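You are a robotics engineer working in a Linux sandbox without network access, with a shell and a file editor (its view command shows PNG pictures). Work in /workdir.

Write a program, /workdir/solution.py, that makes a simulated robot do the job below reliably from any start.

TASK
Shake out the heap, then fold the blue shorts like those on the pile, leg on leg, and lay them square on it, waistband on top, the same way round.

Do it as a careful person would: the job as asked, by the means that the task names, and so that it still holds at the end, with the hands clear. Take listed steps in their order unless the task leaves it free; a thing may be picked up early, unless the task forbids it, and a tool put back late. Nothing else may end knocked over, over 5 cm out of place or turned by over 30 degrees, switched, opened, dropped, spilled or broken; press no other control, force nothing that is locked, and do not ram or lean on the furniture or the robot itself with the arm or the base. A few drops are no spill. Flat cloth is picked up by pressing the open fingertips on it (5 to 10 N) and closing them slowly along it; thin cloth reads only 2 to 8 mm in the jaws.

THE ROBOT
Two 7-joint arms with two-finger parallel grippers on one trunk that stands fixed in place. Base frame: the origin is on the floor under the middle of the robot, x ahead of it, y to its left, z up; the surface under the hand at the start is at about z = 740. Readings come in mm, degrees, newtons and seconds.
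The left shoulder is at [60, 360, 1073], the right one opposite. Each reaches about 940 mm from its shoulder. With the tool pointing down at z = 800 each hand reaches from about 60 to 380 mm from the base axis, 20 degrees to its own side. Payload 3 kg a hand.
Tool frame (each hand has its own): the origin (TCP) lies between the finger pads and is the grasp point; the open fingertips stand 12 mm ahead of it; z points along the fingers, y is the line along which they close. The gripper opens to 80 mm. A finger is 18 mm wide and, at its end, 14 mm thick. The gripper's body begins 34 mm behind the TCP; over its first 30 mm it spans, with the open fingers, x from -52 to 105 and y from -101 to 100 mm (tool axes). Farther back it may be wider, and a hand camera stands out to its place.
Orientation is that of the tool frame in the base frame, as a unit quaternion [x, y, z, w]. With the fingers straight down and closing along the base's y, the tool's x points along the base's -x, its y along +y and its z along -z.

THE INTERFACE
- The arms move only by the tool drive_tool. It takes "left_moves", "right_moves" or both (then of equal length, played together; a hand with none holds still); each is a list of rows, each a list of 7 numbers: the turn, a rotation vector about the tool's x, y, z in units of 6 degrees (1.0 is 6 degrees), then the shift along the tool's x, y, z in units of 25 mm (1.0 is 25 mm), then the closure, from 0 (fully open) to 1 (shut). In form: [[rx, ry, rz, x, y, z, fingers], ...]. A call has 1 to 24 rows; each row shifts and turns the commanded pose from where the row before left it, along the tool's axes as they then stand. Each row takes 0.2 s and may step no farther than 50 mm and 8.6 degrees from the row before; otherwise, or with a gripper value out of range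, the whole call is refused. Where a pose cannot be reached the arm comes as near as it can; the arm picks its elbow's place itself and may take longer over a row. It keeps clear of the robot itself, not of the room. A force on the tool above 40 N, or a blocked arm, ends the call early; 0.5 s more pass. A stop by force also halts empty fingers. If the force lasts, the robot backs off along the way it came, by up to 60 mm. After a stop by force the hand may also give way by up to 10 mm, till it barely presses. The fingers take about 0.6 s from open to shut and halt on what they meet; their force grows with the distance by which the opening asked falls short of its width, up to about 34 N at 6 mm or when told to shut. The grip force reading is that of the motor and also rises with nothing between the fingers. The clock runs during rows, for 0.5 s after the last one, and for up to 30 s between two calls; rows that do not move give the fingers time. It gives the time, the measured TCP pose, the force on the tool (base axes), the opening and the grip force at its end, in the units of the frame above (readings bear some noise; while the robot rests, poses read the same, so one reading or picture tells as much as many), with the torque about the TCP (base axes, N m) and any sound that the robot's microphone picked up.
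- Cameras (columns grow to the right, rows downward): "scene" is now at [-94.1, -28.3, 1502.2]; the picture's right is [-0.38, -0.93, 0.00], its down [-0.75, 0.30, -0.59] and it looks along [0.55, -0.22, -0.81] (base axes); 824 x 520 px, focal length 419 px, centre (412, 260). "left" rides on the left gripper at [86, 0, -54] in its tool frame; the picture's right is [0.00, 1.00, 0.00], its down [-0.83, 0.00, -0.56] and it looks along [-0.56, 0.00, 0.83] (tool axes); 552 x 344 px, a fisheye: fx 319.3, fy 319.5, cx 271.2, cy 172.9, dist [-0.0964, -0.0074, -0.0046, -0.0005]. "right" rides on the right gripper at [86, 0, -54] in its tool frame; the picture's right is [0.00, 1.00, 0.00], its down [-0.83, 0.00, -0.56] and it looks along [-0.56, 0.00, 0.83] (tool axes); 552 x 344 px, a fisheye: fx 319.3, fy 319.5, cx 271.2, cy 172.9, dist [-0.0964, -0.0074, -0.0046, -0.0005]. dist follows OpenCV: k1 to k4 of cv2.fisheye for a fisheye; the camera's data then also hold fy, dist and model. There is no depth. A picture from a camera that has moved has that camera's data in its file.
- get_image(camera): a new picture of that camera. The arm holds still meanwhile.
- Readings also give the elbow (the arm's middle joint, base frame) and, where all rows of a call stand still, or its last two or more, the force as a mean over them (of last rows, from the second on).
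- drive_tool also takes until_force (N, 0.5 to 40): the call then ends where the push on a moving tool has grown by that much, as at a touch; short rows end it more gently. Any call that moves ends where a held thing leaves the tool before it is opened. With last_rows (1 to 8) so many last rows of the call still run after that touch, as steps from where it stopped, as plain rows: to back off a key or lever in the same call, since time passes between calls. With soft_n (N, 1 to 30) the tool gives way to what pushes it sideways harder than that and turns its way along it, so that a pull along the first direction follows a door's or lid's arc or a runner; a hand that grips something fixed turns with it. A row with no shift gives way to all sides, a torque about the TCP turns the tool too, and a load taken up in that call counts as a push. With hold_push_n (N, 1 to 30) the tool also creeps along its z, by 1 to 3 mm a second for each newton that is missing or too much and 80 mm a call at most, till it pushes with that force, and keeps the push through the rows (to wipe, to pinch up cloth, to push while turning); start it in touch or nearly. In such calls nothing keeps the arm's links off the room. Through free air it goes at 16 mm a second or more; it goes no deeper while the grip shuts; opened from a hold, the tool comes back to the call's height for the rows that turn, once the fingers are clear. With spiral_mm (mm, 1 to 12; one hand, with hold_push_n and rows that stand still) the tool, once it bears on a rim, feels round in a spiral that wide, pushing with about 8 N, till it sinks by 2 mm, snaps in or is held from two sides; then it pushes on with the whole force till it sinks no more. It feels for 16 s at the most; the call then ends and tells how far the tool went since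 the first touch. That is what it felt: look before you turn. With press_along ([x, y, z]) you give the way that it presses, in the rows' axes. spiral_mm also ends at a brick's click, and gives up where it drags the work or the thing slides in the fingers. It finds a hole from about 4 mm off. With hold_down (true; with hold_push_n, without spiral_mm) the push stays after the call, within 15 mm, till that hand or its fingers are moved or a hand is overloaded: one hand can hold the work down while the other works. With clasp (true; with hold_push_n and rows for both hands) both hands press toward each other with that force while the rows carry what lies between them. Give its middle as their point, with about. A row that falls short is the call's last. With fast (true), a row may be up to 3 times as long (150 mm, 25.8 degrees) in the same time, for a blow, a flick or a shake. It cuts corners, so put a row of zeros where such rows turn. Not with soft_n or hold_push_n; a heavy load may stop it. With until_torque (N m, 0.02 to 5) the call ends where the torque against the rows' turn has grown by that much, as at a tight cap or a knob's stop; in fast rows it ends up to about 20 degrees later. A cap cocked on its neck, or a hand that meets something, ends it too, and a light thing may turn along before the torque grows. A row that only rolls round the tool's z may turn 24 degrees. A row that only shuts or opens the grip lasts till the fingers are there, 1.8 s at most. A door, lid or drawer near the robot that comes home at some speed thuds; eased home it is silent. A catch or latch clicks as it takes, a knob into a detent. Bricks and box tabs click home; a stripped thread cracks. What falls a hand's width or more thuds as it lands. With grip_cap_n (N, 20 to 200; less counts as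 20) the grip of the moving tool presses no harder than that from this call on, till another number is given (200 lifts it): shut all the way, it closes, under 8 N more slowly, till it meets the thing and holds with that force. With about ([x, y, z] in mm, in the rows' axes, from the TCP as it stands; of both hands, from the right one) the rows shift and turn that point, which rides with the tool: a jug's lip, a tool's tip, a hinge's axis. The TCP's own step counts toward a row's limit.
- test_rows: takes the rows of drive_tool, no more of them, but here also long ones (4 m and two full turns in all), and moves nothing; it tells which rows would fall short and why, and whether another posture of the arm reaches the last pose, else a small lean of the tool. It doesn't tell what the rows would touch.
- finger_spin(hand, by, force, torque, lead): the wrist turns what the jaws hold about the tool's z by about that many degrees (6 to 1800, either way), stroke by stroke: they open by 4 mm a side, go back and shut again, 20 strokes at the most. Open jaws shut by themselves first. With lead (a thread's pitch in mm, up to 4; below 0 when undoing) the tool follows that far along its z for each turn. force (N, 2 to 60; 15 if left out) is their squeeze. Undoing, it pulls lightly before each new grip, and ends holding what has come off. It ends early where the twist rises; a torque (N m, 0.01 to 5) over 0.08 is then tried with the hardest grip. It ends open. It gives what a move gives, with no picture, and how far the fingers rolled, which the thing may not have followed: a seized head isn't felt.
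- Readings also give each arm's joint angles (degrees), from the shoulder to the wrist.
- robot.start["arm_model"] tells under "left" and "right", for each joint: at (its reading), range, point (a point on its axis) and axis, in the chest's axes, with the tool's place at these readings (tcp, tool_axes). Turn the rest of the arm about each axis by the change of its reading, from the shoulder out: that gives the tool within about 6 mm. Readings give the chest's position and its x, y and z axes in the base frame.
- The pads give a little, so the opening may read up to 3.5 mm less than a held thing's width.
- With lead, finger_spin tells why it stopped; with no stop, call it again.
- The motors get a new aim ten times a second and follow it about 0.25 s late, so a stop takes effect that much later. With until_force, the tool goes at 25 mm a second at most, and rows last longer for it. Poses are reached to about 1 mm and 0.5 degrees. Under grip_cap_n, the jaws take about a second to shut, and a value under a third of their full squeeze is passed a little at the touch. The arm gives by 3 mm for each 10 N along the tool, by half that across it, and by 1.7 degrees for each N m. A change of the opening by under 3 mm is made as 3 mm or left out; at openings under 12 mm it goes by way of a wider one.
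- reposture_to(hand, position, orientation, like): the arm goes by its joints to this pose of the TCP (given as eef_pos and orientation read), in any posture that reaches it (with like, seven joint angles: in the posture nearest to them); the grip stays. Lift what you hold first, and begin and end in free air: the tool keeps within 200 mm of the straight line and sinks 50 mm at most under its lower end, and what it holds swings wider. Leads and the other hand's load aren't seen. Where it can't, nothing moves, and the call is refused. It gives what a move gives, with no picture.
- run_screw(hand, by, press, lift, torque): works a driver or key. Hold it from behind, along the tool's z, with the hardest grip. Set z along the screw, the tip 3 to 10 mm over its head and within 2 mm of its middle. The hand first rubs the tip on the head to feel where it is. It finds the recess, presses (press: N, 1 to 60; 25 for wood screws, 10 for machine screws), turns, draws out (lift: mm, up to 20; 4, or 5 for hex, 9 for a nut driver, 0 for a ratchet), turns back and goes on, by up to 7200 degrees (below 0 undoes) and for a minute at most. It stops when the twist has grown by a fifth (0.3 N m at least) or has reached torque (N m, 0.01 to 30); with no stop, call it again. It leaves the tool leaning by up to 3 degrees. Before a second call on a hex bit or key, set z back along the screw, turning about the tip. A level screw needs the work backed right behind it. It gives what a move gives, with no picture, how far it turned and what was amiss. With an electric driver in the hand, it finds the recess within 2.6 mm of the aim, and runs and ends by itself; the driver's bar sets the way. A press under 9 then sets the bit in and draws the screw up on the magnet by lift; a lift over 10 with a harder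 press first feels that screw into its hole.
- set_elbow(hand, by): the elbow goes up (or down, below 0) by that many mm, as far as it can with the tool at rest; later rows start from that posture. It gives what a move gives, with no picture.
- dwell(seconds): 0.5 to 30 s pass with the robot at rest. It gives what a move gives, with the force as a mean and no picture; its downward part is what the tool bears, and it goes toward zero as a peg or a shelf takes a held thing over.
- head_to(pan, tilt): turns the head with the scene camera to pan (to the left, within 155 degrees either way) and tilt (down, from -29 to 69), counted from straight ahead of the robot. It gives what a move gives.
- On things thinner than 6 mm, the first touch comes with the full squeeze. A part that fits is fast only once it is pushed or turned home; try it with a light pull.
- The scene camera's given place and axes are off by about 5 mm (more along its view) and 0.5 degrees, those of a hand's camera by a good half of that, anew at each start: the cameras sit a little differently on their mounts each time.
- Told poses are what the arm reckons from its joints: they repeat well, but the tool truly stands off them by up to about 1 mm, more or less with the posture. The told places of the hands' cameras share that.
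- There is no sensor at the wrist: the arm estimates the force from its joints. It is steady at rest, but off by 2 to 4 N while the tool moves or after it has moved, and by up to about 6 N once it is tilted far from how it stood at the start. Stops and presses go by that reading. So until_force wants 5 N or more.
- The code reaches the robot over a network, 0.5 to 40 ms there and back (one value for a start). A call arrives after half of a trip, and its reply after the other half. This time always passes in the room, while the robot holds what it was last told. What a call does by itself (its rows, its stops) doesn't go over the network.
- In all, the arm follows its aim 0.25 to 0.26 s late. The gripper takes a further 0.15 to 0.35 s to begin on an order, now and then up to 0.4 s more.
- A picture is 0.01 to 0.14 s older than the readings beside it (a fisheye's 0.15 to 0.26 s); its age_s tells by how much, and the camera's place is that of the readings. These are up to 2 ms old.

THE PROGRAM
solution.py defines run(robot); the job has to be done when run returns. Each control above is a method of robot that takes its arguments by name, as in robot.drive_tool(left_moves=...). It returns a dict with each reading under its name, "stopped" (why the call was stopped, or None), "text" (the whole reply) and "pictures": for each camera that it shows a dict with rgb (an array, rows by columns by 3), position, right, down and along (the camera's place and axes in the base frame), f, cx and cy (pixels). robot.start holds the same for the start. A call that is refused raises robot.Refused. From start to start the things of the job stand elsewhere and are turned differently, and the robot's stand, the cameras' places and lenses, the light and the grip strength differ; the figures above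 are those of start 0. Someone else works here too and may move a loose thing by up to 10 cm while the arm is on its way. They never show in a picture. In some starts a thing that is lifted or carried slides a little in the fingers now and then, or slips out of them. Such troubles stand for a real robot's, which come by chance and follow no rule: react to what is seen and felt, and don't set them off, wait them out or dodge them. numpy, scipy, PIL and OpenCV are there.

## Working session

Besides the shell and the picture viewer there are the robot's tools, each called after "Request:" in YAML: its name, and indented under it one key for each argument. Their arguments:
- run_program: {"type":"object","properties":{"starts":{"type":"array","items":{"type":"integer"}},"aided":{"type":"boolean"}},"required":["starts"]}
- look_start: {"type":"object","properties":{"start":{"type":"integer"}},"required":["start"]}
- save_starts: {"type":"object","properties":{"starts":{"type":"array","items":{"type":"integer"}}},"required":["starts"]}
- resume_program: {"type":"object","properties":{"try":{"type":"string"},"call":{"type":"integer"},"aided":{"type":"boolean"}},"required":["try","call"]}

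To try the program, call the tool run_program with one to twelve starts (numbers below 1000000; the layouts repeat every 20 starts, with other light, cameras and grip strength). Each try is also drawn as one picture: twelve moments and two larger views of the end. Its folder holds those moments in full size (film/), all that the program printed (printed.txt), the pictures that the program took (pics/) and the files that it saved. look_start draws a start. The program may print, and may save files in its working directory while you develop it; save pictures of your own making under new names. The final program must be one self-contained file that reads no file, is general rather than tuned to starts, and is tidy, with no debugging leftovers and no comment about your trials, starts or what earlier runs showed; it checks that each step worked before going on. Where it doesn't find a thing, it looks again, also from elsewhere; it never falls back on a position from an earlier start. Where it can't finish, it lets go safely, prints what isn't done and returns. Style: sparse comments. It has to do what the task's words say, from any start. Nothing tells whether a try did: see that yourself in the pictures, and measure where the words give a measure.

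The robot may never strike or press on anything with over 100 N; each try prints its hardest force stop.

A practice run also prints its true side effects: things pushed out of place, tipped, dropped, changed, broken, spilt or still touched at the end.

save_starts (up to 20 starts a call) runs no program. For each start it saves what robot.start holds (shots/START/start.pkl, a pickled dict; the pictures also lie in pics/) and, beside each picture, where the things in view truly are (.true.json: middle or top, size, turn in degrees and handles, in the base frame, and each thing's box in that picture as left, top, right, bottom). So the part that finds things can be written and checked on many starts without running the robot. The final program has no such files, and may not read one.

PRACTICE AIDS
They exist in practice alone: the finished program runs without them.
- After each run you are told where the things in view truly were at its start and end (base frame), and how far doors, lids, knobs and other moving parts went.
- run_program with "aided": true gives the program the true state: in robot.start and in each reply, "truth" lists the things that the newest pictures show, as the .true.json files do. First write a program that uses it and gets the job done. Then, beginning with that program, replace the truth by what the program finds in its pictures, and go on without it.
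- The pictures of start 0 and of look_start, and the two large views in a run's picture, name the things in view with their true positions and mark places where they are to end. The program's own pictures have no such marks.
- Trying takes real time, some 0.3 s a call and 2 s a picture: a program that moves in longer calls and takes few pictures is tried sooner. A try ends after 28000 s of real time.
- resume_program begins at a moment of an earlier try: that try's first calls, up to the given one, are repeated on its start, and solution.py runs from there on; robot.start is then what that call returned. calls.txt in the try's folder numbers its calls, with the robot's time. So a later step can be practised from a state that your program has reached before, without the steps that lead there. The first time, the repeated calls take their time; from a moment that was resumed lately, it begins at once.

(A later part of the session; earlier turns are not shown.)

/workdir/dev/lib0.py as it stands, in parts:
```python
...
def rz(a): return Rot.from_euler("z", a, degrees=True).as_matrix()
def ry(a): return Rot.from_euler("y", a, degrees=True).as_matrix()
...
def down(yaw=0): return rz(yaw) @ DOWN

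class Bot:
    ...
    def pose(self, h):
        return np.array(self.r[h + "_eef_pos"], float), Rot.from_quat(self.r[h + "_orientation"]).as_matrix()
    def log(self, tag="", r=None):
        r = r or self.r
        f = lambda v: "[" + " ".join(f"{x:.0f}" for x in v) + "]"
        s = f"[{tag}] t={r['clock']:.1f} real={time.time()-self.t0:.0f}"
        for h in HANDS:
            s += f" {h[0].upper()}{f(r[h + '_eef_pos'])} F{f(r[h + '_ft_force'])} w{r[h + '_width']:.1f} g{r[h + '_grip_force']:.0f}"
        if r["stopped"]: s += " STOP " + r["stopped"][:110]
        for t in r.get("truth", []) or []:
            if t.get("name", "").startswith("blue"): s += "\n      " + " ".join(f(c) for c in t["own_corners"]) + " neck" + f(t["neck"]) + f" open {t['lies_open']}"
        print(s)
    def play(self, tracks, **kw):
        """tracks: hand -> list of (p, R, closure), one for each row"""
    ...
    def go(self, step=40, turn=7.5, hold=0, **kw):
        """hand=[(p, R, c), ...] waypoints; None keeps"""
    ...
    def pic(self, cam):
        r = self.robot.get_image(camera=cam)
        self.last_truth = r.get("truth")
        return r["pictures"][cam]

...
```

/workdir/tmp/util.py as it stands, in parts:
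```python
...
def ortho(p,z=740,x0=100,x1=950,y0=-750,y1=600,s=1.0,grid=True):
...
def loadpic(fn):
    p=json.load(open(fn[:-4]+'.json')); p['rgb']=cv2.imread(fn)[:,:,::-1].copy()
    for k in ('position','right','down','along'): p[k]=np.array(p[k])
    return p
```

Request:
run_program:
  starts: [0,1,4,7]
  aided: true

```text
start 0: the program ran to its end; ended at 49 s after 25 calls; force stops 1, the hardest at 40 N; side effects: shorts is still touched; picture: runs/004_start0/film.png
truly, at the start (base frame, mm): blue work shorts middle [463.0, -174.0, 774.0], its own corners (two of the hem, then the upper outer ends) [[484.0, -218.0, 741.0], [495.0, -106.0, 741.0], [501.0, -96.0, 766.0], [501.0, -213.0, 762.0]], the middle of its top edge [462.0, -91.0, 784.0], 18% lying open; folded work shorts middle [559.0, 233.0, 764.0], turned -88.0 degrees; folded work shorts middle [549.0, 229.0, 748.0], turned -90.0 degrees
truly, at the end (base frame, mm): blue work shorts middle [540.0, 130.0, 916.0], its own corners (two of the hem, then the upper outer ends) [[552.0, 234.0, 1309.0], [458.0, 95.0, 745.0], [524.0, -36.0, 745.0], [639.0, 185.0, 836.0]], the middle of its top edge [579.0, 54.0, 776.0], 16% lying open
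[pinch] t=7.2 real=50 L[399 250 1050] F[-2 1 1] w80.0 g0 R[467 -173 780] F[1 0 3] w5.9 g24
      [485 -217 741] [495 -106 741] [501 -96 766] [504 -213 754] neck[463 -106 779] open 0.19
[up] t=11.5 real=84 L[400 250 1050] F[-2 1 0] w80.0 g0 R[500 -252 1428] F[-0 0 -3] w5.9 g24
      [493 -233 997] [438 -201 1020] [513 -234 1318] [558 -229 1257] neck[482 -210 1369] open 0.13
length 478.0
[trail] t=15.4 real=110 L[400 -60 999] F[-0 2 -0] w80.0 g0 R[500 -500 965] F[0 0 -1] w5.9 g24
      [501 -217 757] [401 -235 745] [521 -466 862] [550 -492 789] neck[484 -451 912] open 0.23
tip [ 497.   -225.25] [ 494.88244767 -247.31400966]
[hover] t=17.6 real=127 L[495 -248 766] F[-0 3 1] w80.0 g0 R[500 -500 965] F[0 -1 -1] w5.9 g24
      [501 -217 756] [400 -235 746] [521 -465 863] [555 -487 790] neck[484 -451 912] open 0.23
[pinch] t=25.1 real=170 L[496 -248 754] F[-1 0 6] w4.9 g6 R[500 -500 965] F[0 -1 -2] w5.9 g24
      [494 -221 746] [400 -234 746] [522 -463 864] [555 -485 790] neck[485 -450 913] open 0.22
[up2] t=33.3 real=222 L[479 -21 1480] F[-2 -1 -0] w4.8 g5 R[400 -481 998] F[-1 -0 -0] w80.0 g0
      [468 -6 1474] [468 34 799] [435 -117 823] [592 3 1031] neck[549 -111 937] open 0.12
length 740.0
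[trail2] t=35.4 real=232 L[514 -235 1488] F[-1 0 -2] w4.8 g6 R[400 -481 998] F[-0 -0 -0] w80.0 g0
      [504 -219 1482] [457 -112 821] [481 -245 825] [615 -134 1051] neck[578 -205 940] open 0.11
tip [ 677.08571429 -294.22857143] [ 674.328      -274.59466667]
[hover] t=39.1 real=252 L[514 -235 1488] F[1 0 -2] w4.8 g5 R[675 -273 765] F[-1 -1 -0] w80.0 g0
      [504 -220 1483] [602 -200 815] [671 -167 844] [565 -97 1055] neck[684 -169 970] open 0.11
[pinch] t=41.5 real=262 L[514 -234 1488] F[-2 -0 -3] w4.8 g5 R[676 -273 752] F[1 -0 0] w40.1 g0 STOP stopped in row 7 (right hand): the force on the tool passed its limit at 40 N (the readings are from after the
      [505 -220 1483] [589 -183 814] [659 -164 841] [573 -100 1053] neck[673 -172 965] open 0.11
[up3] t=44.7 real=277 L[550 121 1300] F[-0 2 -2] w4.8 g4 R[548 -401 1299] F[-0 1 -2] w0.0 g27
      [551 136 1309] [454 76 744] [525 -65 746] [644 110 837] neck[571 19 762] open 0.14
[stretch] t=49.3 real=304 L[551 219 1300] F[-1 0 -2] w4.8 g4 R[551 -500 1300] F[0 -0 1] w0.0 g27
      [552 234 1309] [458 95 745] [524 -36 745] [639 184 836] neck[579 54 776] open 0.16

start 1: the program ran to its end; ended at 50 s after 25 calls; force stops 0; side effects: shorts is still touched; picture: runs/004_start1/film.png
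truly, at the start (base frame, mm): blue work shorts middle [444.0, -144.0, 773.0], its own corners (two of the hem, then the upper outer ends) [[398.0, -134.0, 741.0], [407.0, -263.0, 741.0], [512.0, -262.0, 745.0], [537.0, -114.0, 742.0]], the middle of its top edge [464.0, -220.0, 741.0], 18% lying open; folded work shorts middle [498.0, 197.0, 764.0], turned -79.0 degrees; folded work shorts middle [491.0, 199.0, 748.0], turned -81.0 degrees
truly, at the end (base frame, mm): blue work shorts middle [550.0, -171.0, 1163.0], its own corners (two of the hem, then the upper outer ends) [[552.0, 195.0, 1301.0], [537.0, -475.0, 1210.0], [575.0, -356.0, 978.0], [595.0, -77.0, 952.0]], the middle of its top edge [509.0, -199.0, 976.0], 16% lying open
[pinch] t=8.5 real=65 L[400 250 1049] F[-0 1 -0] w80.0 g0 R[438 -168 786] F[-1 -3 5] w10.8 g29
      [398 -134 741] [407 -262 742] [510 -264 746] [538 -115 742] neck[464 -217 745] open 0.17
[up] t=12.8 real=103 L[400 250 1050] F[0 1 -1] w80.0 g0 R[502 -246 1429] F[0 0 -2] w10.5 g27
      [484 -171 968] [491 -307 1297] [540 -292 1304] [477 -255 1252] neck[513 -273 1354] open 0.1
length 480.0
[trail] t=16.8 real=136 L[399 -60 1000] F[-0 2 1] w80.0 g0 R[500 -499 965] F[0 -0 -3] w10.5 g28
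      [471 -162 756] [491 -551 829] [539 -534 837] [479 -513 790] neck[512 -520 888] open 0.25
tip [ 467.6 -169.2] [ 469.56428571 -192.68214286]
[hover] t=18.9 real=154 L[469 -193 765] F[-1 1 0] w80.0 g0 R[500 -499 965] F[0 -1 -2] w10.5 g27
      [472 -161 755] [492 -547 827] [539 -531 836] [477 -507 789] neck[512 -519 887] open 0.25
[pinch] t=23.4 real=188 L[469 -194 755] F[-2 1 7] w4.5 g31 R[500 -499 965] F[0 -1 -3] w10.5 g27
      [464 -171 758] [492 -548 827] [539 -532 836] [476 -504 789] neck[512 -519 887] open 0.23
[up2] t=31.2 real=236 L[480 -19 1480] F[1 5 -2] w4.2 g32 R[400 -480 1000] F[1 0 0] w79.8 g0
      [469 -5 1465] [443 -134 852] [562 -109 879] [569 -81 1073] neck[491 -1 981] open 0.11
length 684.0
[trail2] t=35.4 real=258 L[521 49 1194] F[1 1 -1] w4.2 g31 R[400 -480 1000] F[0 -0 -0] w79.8 g0
      [507 68 1195] [439 -220 742] [596 -190 746] [564 35 759] neck[487 -62 741] open 0.18
tip [ 540.77777778 -274.77777778] [ 535.07534247 -252.65068493]
[hover] t=39.0 real=280 L[520 49 1194] F[-0 1 -0] w4.2 g31 R[534 -251 766] F[0 0 1] w79.8 g0
      [507 68 1196] [439 -220 742] [596 -190 746] [565 34 759] neck[487 -62 741] open 0.19
[pinch] t=43.5 real=307 L[521 49 1194] F[-0 1 -1] w4.2 g31 R[535 -251 756] F[0 -2 6] w4.2 g31
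      [507 68 1196] [461 -241 742] [596 -189 746] [565 34 759] neck[487 -62 741] open 0.17
[up3] t=46.4 real=327 L[549 120 1300] F[0 -0 -0] w4.0 g31 R[548 -399 1297] F[-1 2 -2] w4.0 g31
      [552 143 1301] [550 -426 1210] [546 -405 966] [594 -52 889] neck[549 -229 914] open 0.16
[stretch] t=49.6 real=345 L[549 172 1300] F[0 -4 -1] w4.2 g31 R[549 -452 1299] F[1 5 -2] w4.0 g31 STOP stopped in row 7 (right hand): the force on the tool changed by as much as was asked; the commanded pose now l
      [552 195 1301] [536 -475 1210] [576 -352 979] [595 -78 954] neck[510 -197 978] open 0.16

start 4: the program ran to its end; ended at 38 s after 25 calls; force stops 1, the hardest at 40 N; side effects: none; picture: runs/004_start4/film.png
truly, at the start (base frame, mm): blue work shorts middle [456.0, -185.0, 773.0], its own corners (two of the hem, then the upper outer ends) [[502.0, -196.0, 741.0], [493.0, -67.0, 741.0], [388.0, -67.0, 745.0], [363.0, -216.0, 742.0]], the middle of its top edge [436.0, -110.0, 741.0], 18% lying open; folded work shorts middle [499.0, 202.0, 764.0], turned -79.0 degrees; folded work shorts middle [492.0, 204.0, 748.0], turned -80.0 degrees
truly, at the end (base frame, mm): blue work shorts middle [504.0, -140.0, 771.0], its own corners (two of the hem, then the upper outer ends) [[616.0, -200.0, 742.0], [501.0, -29.0, 741.0], [415.0, -75.0, 741.0], [424.0, -98.0, 741.0]], the middle of its top edge [468.0, -91.0, 754.0], 17% lying open
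[pinch] t=7.7 real=50 L[401 250 1050] F[0 0 0] w80.0 g0 R[457 -178 792] F[-1 1 6] w10.4 g28
      [502 -196 741] [493 -66 742] [389 -66 746] [362 -215 742] neck[436 -111 743] open 0.17
[up] t=12.8 real=93 L[401 250 1050] F[-0 -0 2] w80.0 g0 R[502 -247 1428] F[4 -2 -3] w9.6 g26
      [609 -275 998] [514 -182 1274] [444 -201 1292] [458 -219 1197] neck[474 -209 1318] open 0.1
length 362.0
[trail] t=17.9 real=128 L[398 -47 1002] F[1 -1 1] w80.0 g0 R[500 -121 1112] F[1 1 -0] w9.6 g26
      [615 -198 742] [511 -55 957] [442 -81 973] [459 -98 879] neck[471 -87 1000] open 0.12
tip [ 592.         -113.28571429] [ 594.87893864 -135.93366501]
[hover] t=18.9 real=140 L[431 -61 975] F[-1 -1 -0] w80.0 g0 R[500 -122 1112] F[2 1 -4] w9.6 g26
      [615 -198 742] [509 -53 956] [450 -102 966] [463 -99 879] neck[477 -97 997] open 0.11
[pinch] t=21.7 real=158 L[431 -61 962] F[2 -0 2] w0.0 g23 R[499 -121 1112] F[3 -0 -2] w9.6 g26
      [615 -198 742] [506 -53 956] [452 -107 965] [462 -103 879] neck[477 -100 996] open 0.11
[up2] t=24.7 real=184 L[439 -56 1035] F[-0 2 -0] w0.0 g23 R[500 -127 1109] F[4 -3 2] w79.8 g0
      [616 -200 742] [501 -29 741] [415 -75 741] [424 -98 741] neck[468 -91 754] open 0.17
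length 294.0
[trail2] t=25.5 real=187 L[444 -66 1036] F[-3 10 -0] w0.0 g22 R[500 -129 1110] F[4 -8 1] w79.8 g0
      [616 -200 742] [501 -29 741] [415 -75 741] [424 -98 741] neck[468 -91 754] open 0.17
tip [ 530.85714286 -254.76190476] [ 534.99850523 -233.62032885]
[hover] t=27.5 real=193 L[434 -70 1019] F[0 -0 -2] w0.0 g22 R[505 -151 1066] F[2 -1 2] w79.8 g0 STOP stopped in row 4 (right hand): the force on the tool passed its limit at 40 N (the readings are from after the
      [616 -200 742] [501 -29 741] [415 -75 741] [424 -98 741] neck[468 -91 754] open 0.17
[pinch] t=30.3 real=196 L[434 -71 1016] F[-1 -3 -5] w0.0 g23 R[506 -152 1064] F[1 -0 5] w0.0 g22
      [616 -200 742] [501 -29 741] [415 -75 741] [424 -98 741] neck[468 -91 754] open 0.17
[up3] t=33.2 real=201 L[548 123 1301] F[0 -2 -0] w0.0 g23 R[548 -397 1301] F[-0 -1 2] w0.0 g23
      [616 -200 742] [501 -29 741] [415 -75 741] [424 -98 741] neck[468 -91 754] open 0.17
[stretch] t=38.0 real=206 L[550 219 1300] F[-1 -2 -1] w0.0 g23 R[550 -500 1300] F[0 -0 3] w0.0 g23
      [616 -200 742] [501 -29 741] [415 -75 741] [424 -98 741] neck[468 -91 754] open 0.17

start 7: the program ran to its end; ended at 57 s after 25 calls; force stops 0; side effects: shorts is still touched; picture: runs/004_start7/film.png
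truly, at the start (base frame, mm): blue work shorts middle [437.0, -156.0, 774.0], its own corners (two of the hem, then the upper outer ends) [[416.0, -112.0, 741.0], [405.0, -224.0, 741.0], [399.0, -234.0, 766.0], [399.0, -117.0, 762.0]], the middle of its top edge [438.0, -239.0, 784.0], 18% lying open; folded work shorts middle [492.0, 219.0, 764.0], turned -98.0 degrees; folded work shorts middle [483.0, 224.0, 748.0], turned -100.0 degrees
truly, at the end (base frame, mm): blue work shorts middle [550.0, 203.0, 1058.0], its own corners (two of the hem, then the upper outer ends) [[566.0, 241.0, 1316.0], [540.0, 267.0, 1159.0], [587.0, 183.0, 832.0], [562.0, 257.0, 854.0]], the middle of its top edge [512.0, 135.0, 825.0], 9% lying open
[pinch] t=9.4 real=59 L[400 250 1050] F[0 -1 1] w79.9 g0 R[425 -155 780] F[0 0 5] w5.0 g40
      [415 -113 741] [405 -224 741] [398 -232 766] [396 -116 754] neck[428 -218 784] open 0.19
[up] t=14.5 real=97 L[400 250 1050] F[0 -0 1] w79.9 g0 R[500 -252 1429] F[1 -1 -2] w4.7 g40
      [496 -269 1002] [586 -277 1010] [487 -263 1318] [454 -294 1273] neck[505 -284 1366] open 0.13
length 438.0
[trail] t=19.2 real=126 L[400 -60 1000] F[1 -0 1] w79.9 g0 R[499 -500 948] F[0 -0 -2] w4.7 g40
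      [515 -227 741] [605 -231 742] [491 -479 837] [474 -544 787] neck[509 -525 880] open 0.32
tip [ 529.39130435 -219.2173913 ] [ 526.61021898 -240.25693431]
[hover] t=21.6 real=144 L[527 -241 766] F[-1 -1 -0] w79.9 g0 R[500 -500 948] F[0 1 -1] w4.7 g40
      [515 -227 741] [605 -231 742] [491 -478 838] [471 -539 787] neck[509 -525 880] open 0.32
[pinch] t=25.1 real=167 L[527 -242 758] F[-1 -1 8] w4.7 g40 R[500 -500 948] F[0 1 -1] w4.7 g40
      [536 -220 762] [608 -231 742] [492 -474 839] [472 -531 785] neck[508 -524 880] open 0.31
[up2] t=33.9 real=224 L[479 -19 1481] F[-1 -2 -2] w4.3 g40 R[398 -490 993] F[1 -0 1] w79.9 g0
      [473 10 1477] [448 -9 1347] [562 -40 1039] [510 20 1048] neck[499 -96 1029] open 0.09
length 490.0
[trail2] t=38.1 real=245 L[522 47 1068] F[0 -2 -2] w4.3 g40 R[398 -489 993] F[1 -1 0] w79.9 g0
      [527 70 1079] [468 94 941] [625 -176 749] [548 -129 744] neck[538 -232 763] open 0.22
tip [ 571.         -228.66666667] [ 565.63888889 -207.56481481]
[hover] t=41.6 real=268 L[522 48 1068] F[1 -1 -1] w4.3 g40 R[566 -206 766] F[-0 -1 0] w79.9 g0
      [526 71 1079] [471 76 937] [625 -176 749] [548 -129 744] neck[536 -234 753] open 0.21
[pinch] t=49.1 real=318 L[522 48 1068] F[-0 -1 -1] w4.3 g40 R[566 -206 758] F[-2 0 7] w8.3 g19
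      [526 71 1079] [470 72 937] [644 -167 749] [556 -133 741] neck[554 -242 760] open 0.2
[up3] t=52.1 real=339 L[549 119 1299] F[-0 0 -3] w4.3 g40 R[549 -402 1296] F[-1 0 -1] w3.6 g0 STOP stopped in row 12 (right hand): the held thing left the tool; the commanded pose is now the measured one
      [567 137 1312] [532 229 1269] [601 272 867] [544 287 890] neck[555 169 825] open 0.09
[stretch] t=56.7 real=365 L[550 221 1300] F[-1 1 -2] w4.3 g40 R[550 -499 1300] F[0 1 1] w0.0 g31
      [566 241 1316] [541 267 1159] [587 176 833] [563 249 853] neck[510 128 826] open 0.09
```

```bash
ls /workdir/runs
```

```text
002_start5
003_start0
004_start0
004_start1
004_start4
004_start7
```

View /workdir/runs/004_start1/film.png

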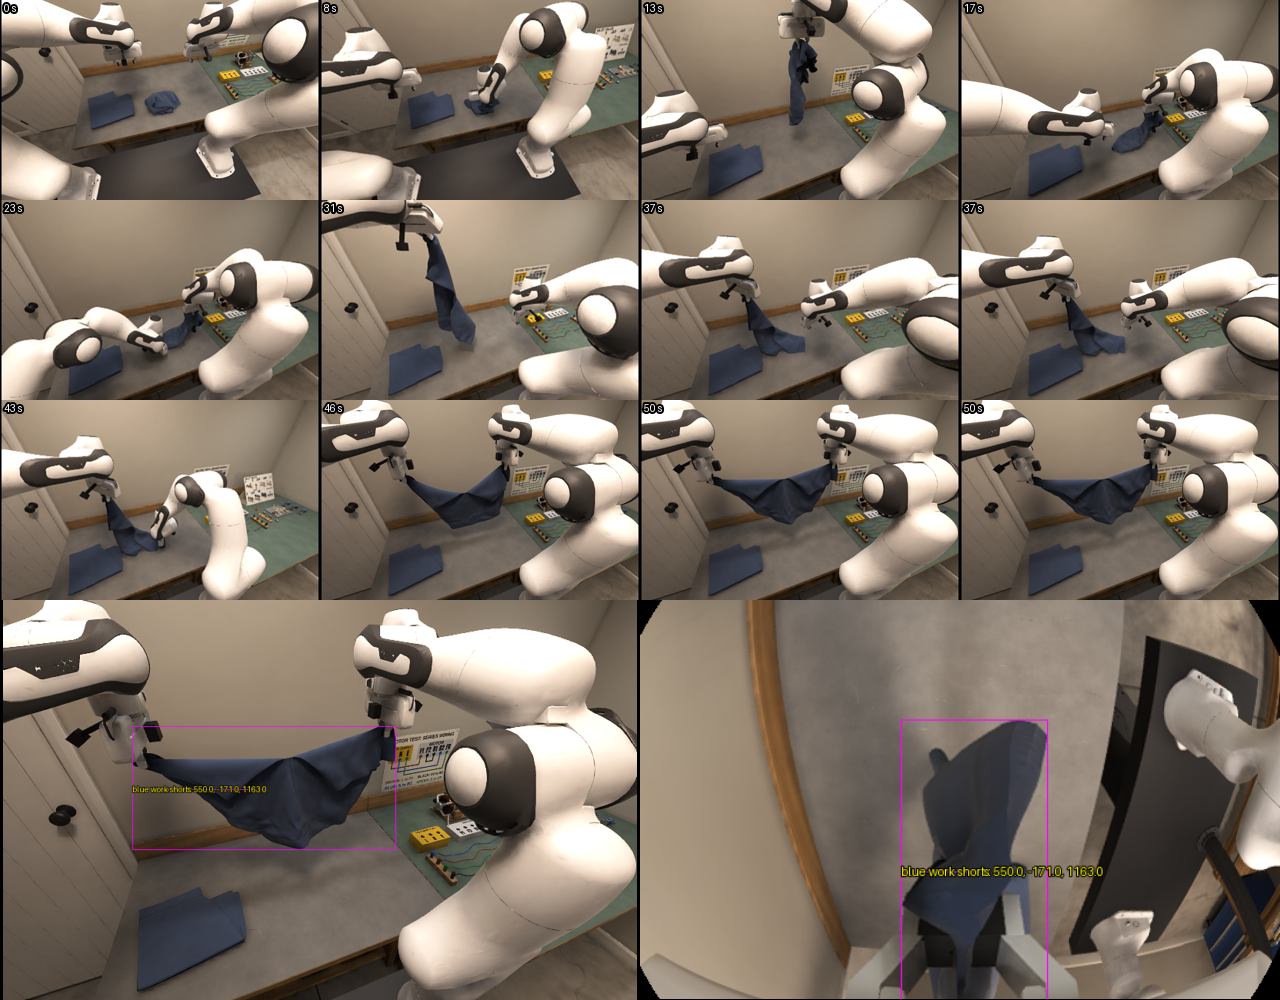

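```bash
cd /workdir/tmp; ls ../runs/004_start1/pics/*.png ../runs/004_start7/pics/*.png | xargs -n1 basename | tr '\n' ' '; cat >> util.py <<'E'
def sheet(ims,cols,fn='/workdir/tmp/o.png',labels=None):
    h=max(i.shape[0] for i in ims); w=max(i.shape[1] for i in ims)
    rows=-(-len(ims)//cols); g=np.zeros((rows*h,cols*w,3),np.uint8)
    for k,i in enumerate(ims):
        if i.ndim==2: i=cv2.cvtColor(i,cv2.COLOR_GRAY2BGR)
        g[k//cols*h:k//cols*h+i.shape[0],k%cols*w:k%cols*w+i.shape[1]]=i
        if labels: cv2.putText(g,str(labels[k]),(k%cols*w+4,k//cols*h+i.shape[0]-6),0,.5,(0,255,0),1,cv2.LINE_AA)
    cv2.imwrite(fn,g)
def bright(im,t=170):
    return cv2.convertScaleAbs(im,alpha=t/max(np.percentile(im[im.max(-1)>5],70),1))
E
python3 - <<'E'
from util import *
import glob
ims=[];L=[]
for s in (0,1,7):
    fs=sorted(glob.glob(f'../runs/004_start{s}/pics/*.png'))[3:]
    for f in fs:
        if 'scene' not in f: ims.append(bright(cv2.imread(f))); L.append(f[8:])
fs=sorted(glob.glob(f'../runs/004_start1/pics/*scene.png'))
ims.append(bright(cv2.resize(cv2.imread(fs[-1])[30:330,190:650],(552,344))));L.append('')
ims.append(bright(cv2.resize(cv2.imread(fs[-4])[0:460,100:800],(552,344))));L.append('')
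ims.append(bright(cv2.resize(cv2.imread(fs[-6])[0:460,100:800],(552,344))));L.append('')
sheet(ims,3,labels=L)
E
```

```text
000_left.png 000_right.png 000_scene.png 007_scene.png 009_left.png 010_scene.png 018_scene.png 022_right.png 023_scene.png 028_scene.png 030_scene.png 000_left.png 000_right.png 000_scene.png 008_scene.png 010_left.png 011_scene.png 019_scene.png 023_right.png 024_scene.png 029_scene.png 031_scene.png 
```

View /workdir/tmp/o.png

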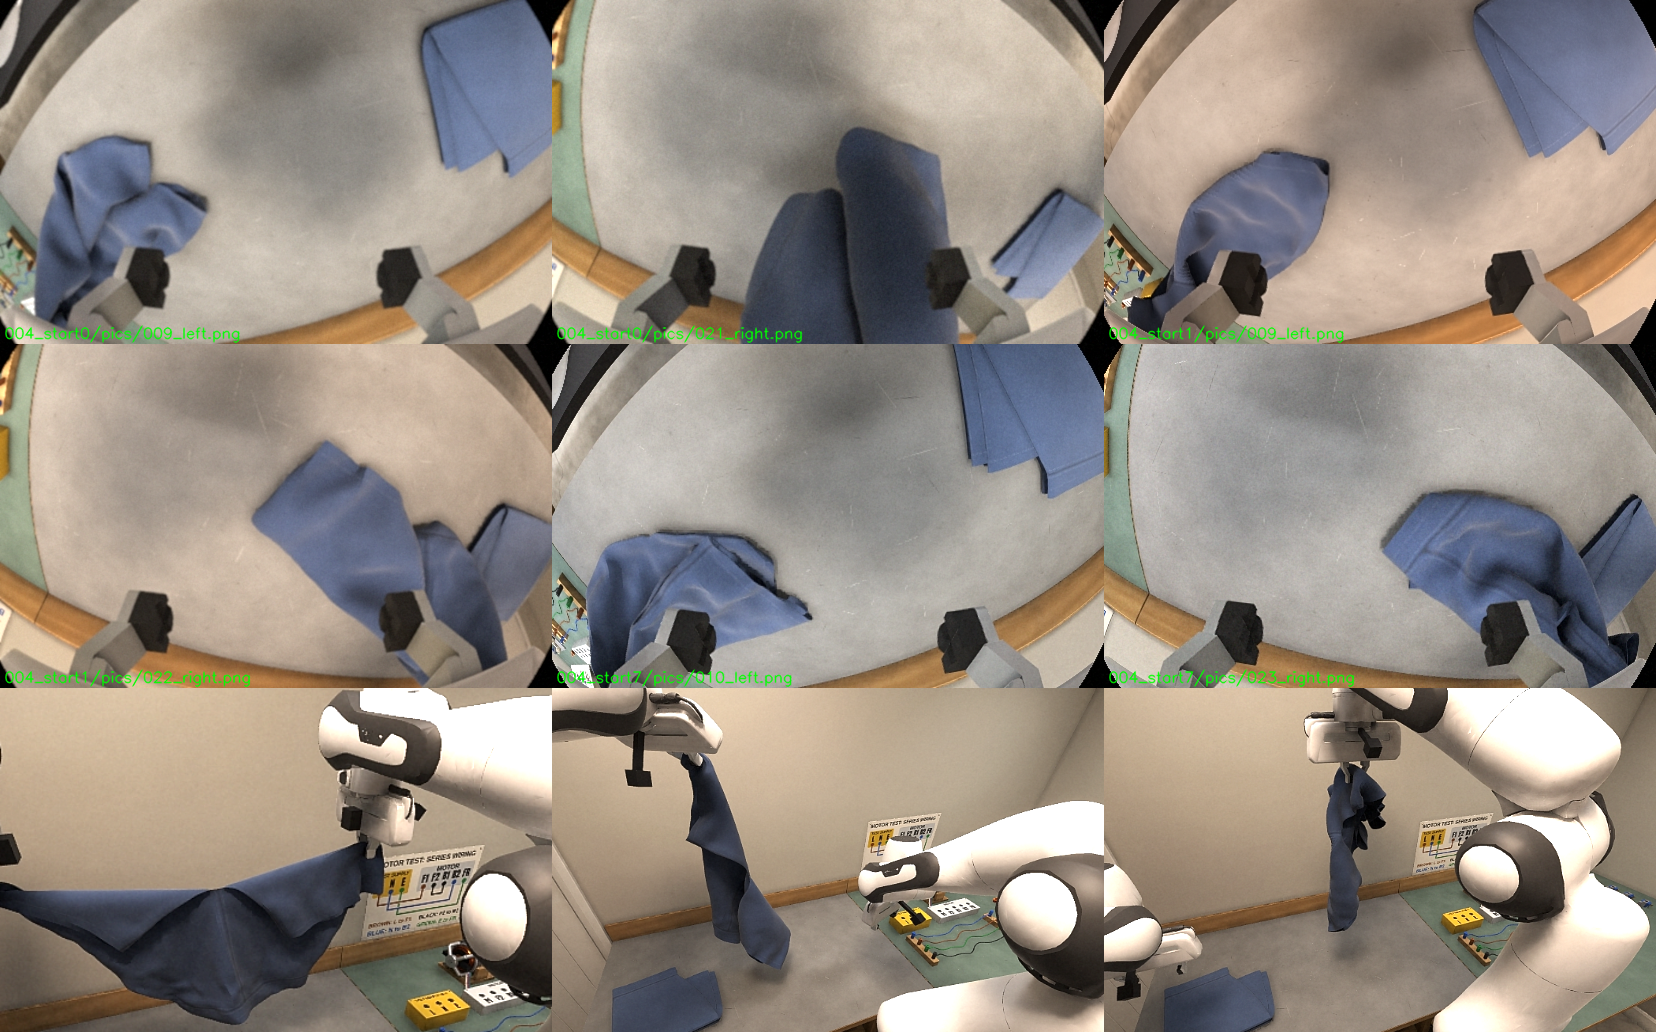

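```bash
cd /workdir; sed -i 's/^        print(s)$/        open("log.txt", "a").write(s + "\\n")/' dev/lib0.py
cat > dev/e3.py <<'E'
def run(robot):
    b = Bot(robot)
    b.log("resume")
    b.go(step=49, left=([680, -60, 1230], rz(-35) @ ry(-15) @ rz(35) @ down(-90)), right=([680, -560, 1230], down(90)), hold=3)
    b.pic("scene")
    b.go(step=40, left=[([680, -60, 1130],), ([560, -60, 980],), ([330, -60, 775], down(-90))], right=[([680, -560, 1130],), ([560, -560, 980],), ([330, -560, 775],)])
    b.log("laid")
    b.go(left=(None, None, 0), right=(None, None, 0))
    b.go(step=49, left=[([330, -60, 900],), ([350, 250, 1100], down(0))], right=[([330, -560, 900],), ([380, -320, 1150], down(0))])
    b.log("clear")
    b.pic("right")
    b.go(step=49, right=([480, -320, 1000], down(0)))
    b.pic("right")
    b.go(step=49, right=([250, -650, 1200], down(-40)))
    robot.head_to(pan=-22, tilt=50)
    b.pic("scene")
    b.log("end")
E
cat dev/lib0.py dev/e3.py > solution.py; tail -2 runs/004_start1/calls.txt
```

```text
24 49.6 s drive_tool
25 49.6 s get_image
```

Request:
resume_program:
  try: "004_start1"
  call: 25
  aided: true

```text
start 1: the program ran to its end; ended at 66 s after 11 calls; force stops 0; side effects: none; picture: runs/005_start1/film.png
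truly, at the start (base frame, mm): blue work shorts middle [444.0, -144.0, 773.0], its own corners (two of the hem, then the upper outer ends) [[398.0, -134.0, 741.0], [407.0, -263.0, 741.0], [512.0, -262.0, 745.0], [537.0, -114.0, 742.0]], the middle of its top edge [464.0, -220.0, 741.0], 18% lying open; folded work shorts middle [498.0, 197.0, 764.0], turned -79.0 degrees; folded work shorts middle [491.0, 199.0, 748.0], turned -81.0 degrees
truly, at the end (base frame, mm): blue work shorts middle [494.0, -334.0, 750.0], its own corners (two of the hem, then the upper outer ends) [[318.0, -24.0, 753.0], [389.0, -603.0, 754.0], [628.0, -566.0, 745.0], [731.0, -215.0, 747.0]], the middle of its top edge [670.0, -389.0, 742.0], 63% lying open; folded work shorts middle [498.0, 197.0, 764.0], turned -79.0 degrees; folded work shorts middle [491.0, 199.0, 748.0], turned -81.0 degrees
```

```bash
cd /workdir/runs; ls; ls 005*/ 005*/pics/*.png; cat 005*/log.txt
```

```text
002_start5
003_start0
004_start0
004_start1
004_start4
004_start7
005_start1
005_start1/pics/033_scene.png
005_start1/pics/035_scene.png
005_start1/pics/040_right.png
005_start1/pics/043_right.png
005_start1/pics/046_scene.png

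005_start1/:
calls.txt
film
film.png
log.txt
pics
printed.txt
solution.py
[resume] t=49.6 real=0 L[549 172 1300] F[0 -4 -1] w4.2 g31 R[550 -452 1299] F[1 5 -2] w4.0 g31
      [552 195 1301] [536 -474 1210] [575 -355 978] [595 -78 953] neck[510 -199 977] open 0.16
[laid] t=55.8 real=31 L[331 -60 774] F[-0 1 1] w4.0 g31 R[331 -557 775] F[0 0 2] w4.0 g31
      [334 -37 776] [380 -597 754] [628 -566 745] [731 -215 747] neck[670 -390 742] open 0.61
[clear] t=61.0 real=45 L[351 251 1100] F[-1 2 0] w79.8 g0 R[379 -320 1150] F[0 0 1] w80.0 g0
      [318 -24 753] [389 -603 754] [628 -566 745] [731 -215 747] neck[670 -389 742] open 0.63
[end] t=65.1 real=53 L[351 250 1100] F[-2 3 1] w79.8 g0 R[250 -651 1199] F[1 -0 1] w80.0 g0
      [318 -24 753] [389 -603 754] [628 -566 745] [731 -215 747] neck[670 -389 742] open 0.63
```

```bash
cd /workdir/tmp; python3 - <<'E'
from util import *
d='../runs/005_start1/pics/'
ims=[bright(ortho(loadpic(d+f),745,220,820,-680,60,1.0),190) for f in ('040_right.png','043_right.png','046_scene.png')]
ims.append(bright(cv2.resize(cv2.imread(d+'033_scene.png')[60:360,240:610],(740,600))))
sheet(ims,2)
E
```

```text
(no output)
```

View /workdir/tmp/o.png

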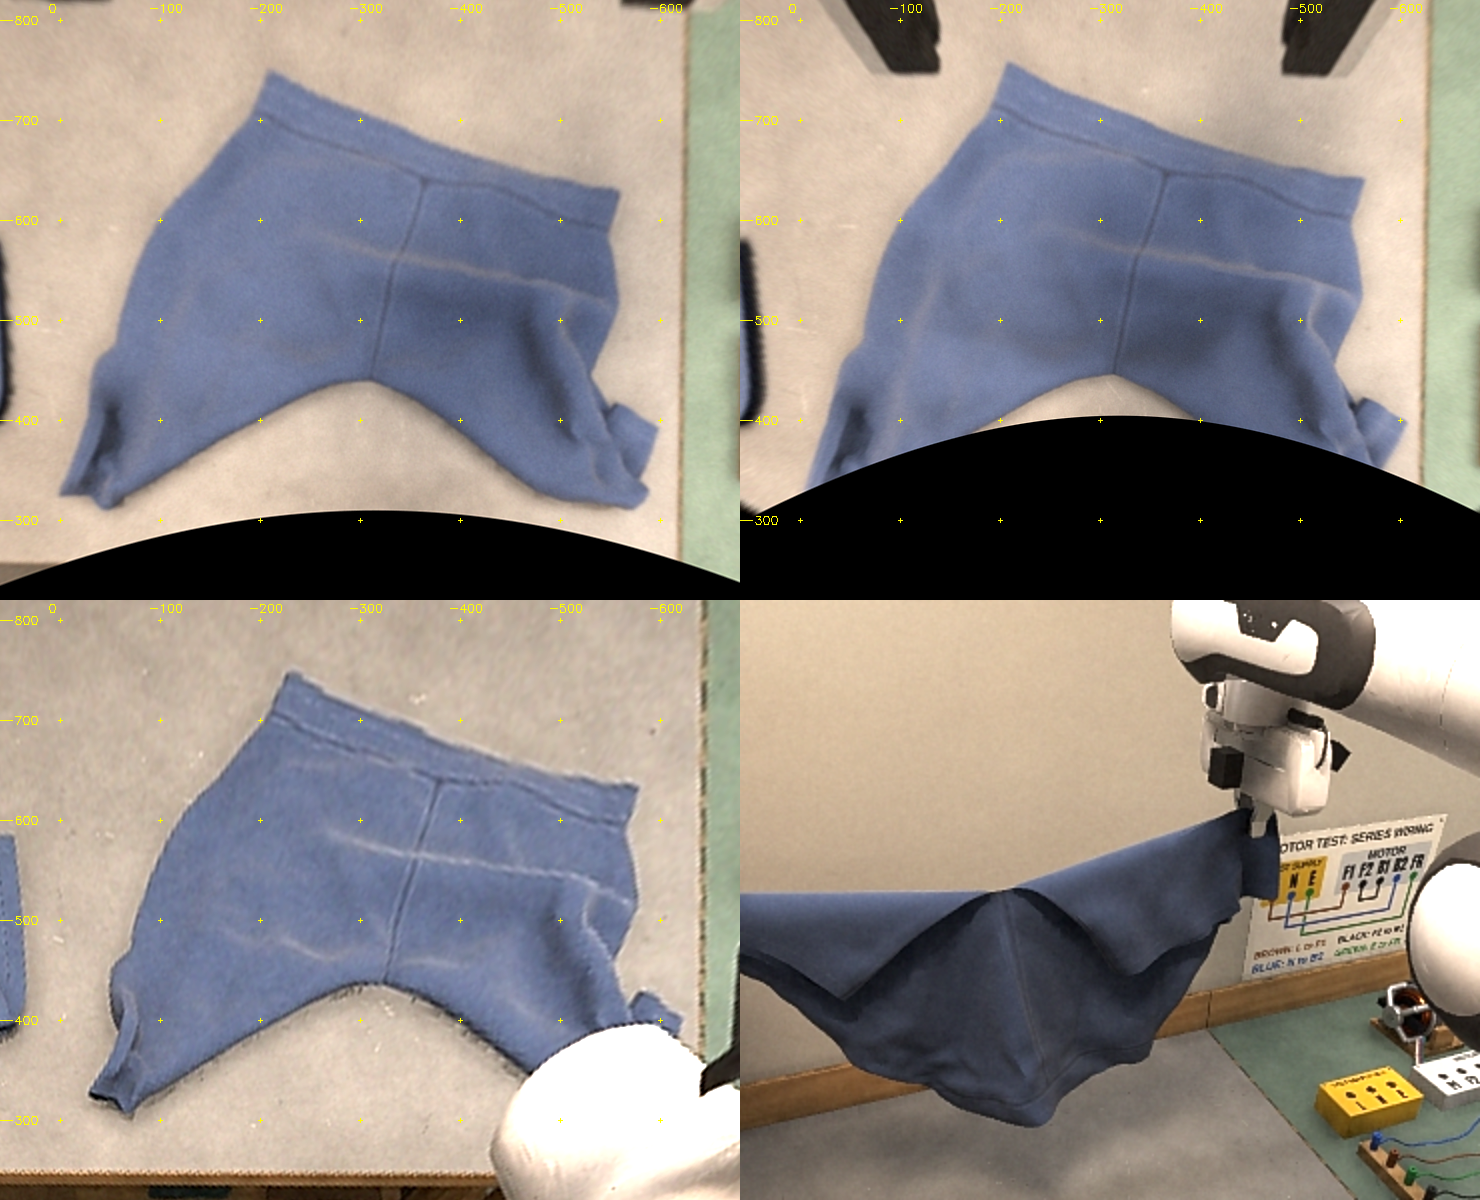

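```bash
cd /workdir; cat >> dev/lib0.py <<'E'

def truth(b):
    return next(t for t in b.r["truth"] if t["name"].startswith("blue"))
def unit(v):
    v = np.array(v, float); return v / np.linalg.norm(v)
SH = {"left": np.array([60., 360]), "right": np.array([60., -360])}
def tilt(h, xy, a, yaw):
    d = np.array(xy[:2]) - SH[h]; t = np.degrees(np.arctan2(d[1], d[0]))
    return rz(t) @ ry(-a) @ rz(-t) @ down(yaw)
def pinch2(b, z=760, wait=2, rows=1, force=7, **hs):
    """hand=(xy, R, opening)"""
    b.go(step=49, turn=8.4, **{h: [([*xy, z + 70], R, 1 - w / 80), ([*xy, z], R)] for h, (xy, R, w) in hs.items()})
    b.log("hover")
    tr = {}
    for h, (xy, R, w) in hs.items():
        p, R = b.pose(h); c = 1 - w / 80
        tr[h] = [(p, R, c)] * wait + [(p, R, c + (1 - c) * (i + 1) / rows) for i in range(rows)]
    b.play(tr, hold_push_n=force)
    b.log("pinch")
E
cat > dev/e4.py <<'E'
def run(robot):
    b = Bot(robot)
    b.log("resume")
    b.go(step=49, left=([370, -40, 1200], down(-90)), right=([370, -580, 1200], down(90)), hold=3)
    b.go(step=40, left=[([370, -40, 1110],), ([500, -40, 960],), ([730, -40, 790], tilt("left", [730, -40], 10, -90))], right=[([370, -580, 1110],), ([500, -580, 960],), ([730, -580, 790],)])
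    b.log("laid")
    b.go(left=(None, None, 0), right=(None, None, 0))
    b.go(step=49, left=[([700, -20, 900],), ([350, 150, 1000], down(-90))], right=[([730, -580, 900],), ([330, -310, 1150], down(0))])
    b.pic("right")
    b.log("clear")
    c = np.array(truth(b)["own_corners"])[:, :2]
    A, B = sorted(c[2:], key=lambda p: -p[1])
    e = unit(A - B); n = np.array([e[1], -e[0]])
    yaw = np.degrees(np.arctan2(n[1], n[0]))
    pinch2(b, left=(A - 25 * e + 22 * n, down(yaw - 90), 70), right=(B + 25 * e + 24 * n, down(yaw + 90), 40))
    b.pic("left"); b.pic("right")
    w = np.linalg.norm(A - B) - 50
    b.go(step=49, left=[([450, -300 + w / 2, 950], down(-90)), ([550, -300 + w / 2, 1290],)], right=[([450, -300 - w / 2, 950], down(90)), ([550, -300 - w / 2, 1290],)])
    b.log("up")
    b.pic("scene"); b.pic("left"); b.pic("right")
    b.go(step=5, left=([550, -300 + 185, 1290],), right=([550, -300 - 185, 1290],), until_force=5)
    b.log("stretch")
    b.pic("scene")
E
cat dev/lib0.py dev/e4.py > solution.py
```

```text
(no output)
```

Request:
resume_program:
  try: "004_start1"
  call: 25
  aided: true

```text
start 1: the program ran to its end; ended at 73 s after 15 calls; force stops 0; side effects: shorts is still touched; picture: runs/006_start1/film.png
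truly, at the start (base frame, mm): blue work shorts middle [444.0, -144.0, 773.0], its own corners (two of the hem, then the upper outer ends) [[398.0, -134.0, 741.0], [407.0, -263.0, 741.0], [512.0, -262.0, 745.0], [537.0, -114.0, 742.0]], the middle of its top edge [464.0, -220.0, 741.0], 18% lying open; folded work shorts middle [498.0, 197.0, 764.0], turned -79.0 degrees; folded work shorts middle [491.0, 199.0, 748.0], turned -81.0 degrees
truly, at the end (base frame, mm): blue work shorts middle [538.0, -259.0, 1062.0], its own corners (two of the hem, then the upper outer ends) [[560.0, -149.0, 825.0], [572.0, -435.0, 799.0], [533.0, -480.0, 1233.0], [521.0, -109.0, 1177.0]], the middle of its top edge [514.0, -287.0, 1207.0], 10% lying open
```

```bash
cd /workdir/runs; cat 006*/log.txt; tail -1 006*/calls.txt; cd ../tmp; cat > last.py <<'E'
import sys,glob
from util import *
d=sorted(glob.glob(f'/workdir/runs/{sys.argv[1]}*'))[0]
fs=[f for f in sorted(glob.glob(d+'/pics/*.png')) if '/000_' not in f]
if len(sys.argv)>2: fs=eval('fs['+sys.argv[2]+']')
ims=[]
for f in fs:
    im=cv2.imread(f)
    if 'scene' in f: im=cv2.resize(im[40:415,120:720],(552,344),interpolation=cv2.INTER_AREA)
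    ims.append(bright(im))
sheet(ims,3,labels=[f.split('/')[-1] for f in fs])
E
python3 last.py 006
```

```text
[resume] t=49.6 real=0 L[549 172 1300] F[0 -4 -1] w4.2 g31 R[550 -452 1299] F[1 5 -2] w4.0 g31
      [552 195 1301] [536 -474 1210] [575 -355 978] [595 -78 953] neck[510 -199 977] open 0.16
[laid] t=55.9 real=38 L[731 -40 792] F[0 1 2] w4.0 g31 R[730 -578 791] F[-1 1 -0] w4.0 g31
      [733 -17 792] [670 -609 742] [418 -571 748] [428 -236 741] neck[380 -384 742] open 0.6
[clear] t=61.9 real=64 L[351 150 999] F[0 2 1] w79.8 g0 R[332 -310 1150] F[0 2 0] w80.0 g0
      [775 -23 766] [669 -617 742] [418 -570 748] [428 -236 741] neck[380 -384 742] open 0.64
[hover] t=65.8 real=71 L[450 -260 760] F[-1 1 2] w69.8 g0 R[444 -544 760] F[-0 -1 0] w40.2 g0
      [775 -23 766] [669 -617 742] [418 -571 748] [428 -236 741] neck[380 -384 742] open 0.64
[pinch] t=68.0 real=84 L[450 -261 757] F[-1 1 6] w3.5 g31 R[445 -545 756] F[-0 -0 9] w8.5 g31
      [771 -23 766] [660 -623 742] [425 -570 741] [450 -236 741] neck[396 -384 742] open 0.6
[up] t=71.4 real=106 L[535 -158 1238] F[0 0 -0] w3.5 g31 R[540 -444 1242] F[-1 1 -2] w6.8 g27
      [617 -130 821] [581 -442 790] [530 -472 1222] [528 -111 1169] neck[499 -286 1194] open 0.13
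[stretch] t=73.0 real=118 L[536 -150 1249] F[-2 -1 0] w3.5 g30 R[542 -451 1253] F[-0 4 -1] w5.0 g21 STOP stopped in row 5 (right hand): the force on the tool changed by as much as was asked; the commanded pose now l
      [554 -147 825] [571 -437 799] [533 -480 1233] [520 -109 1178] neck[515 -286 1207] open 0.1
40 73.0 s get_image
```

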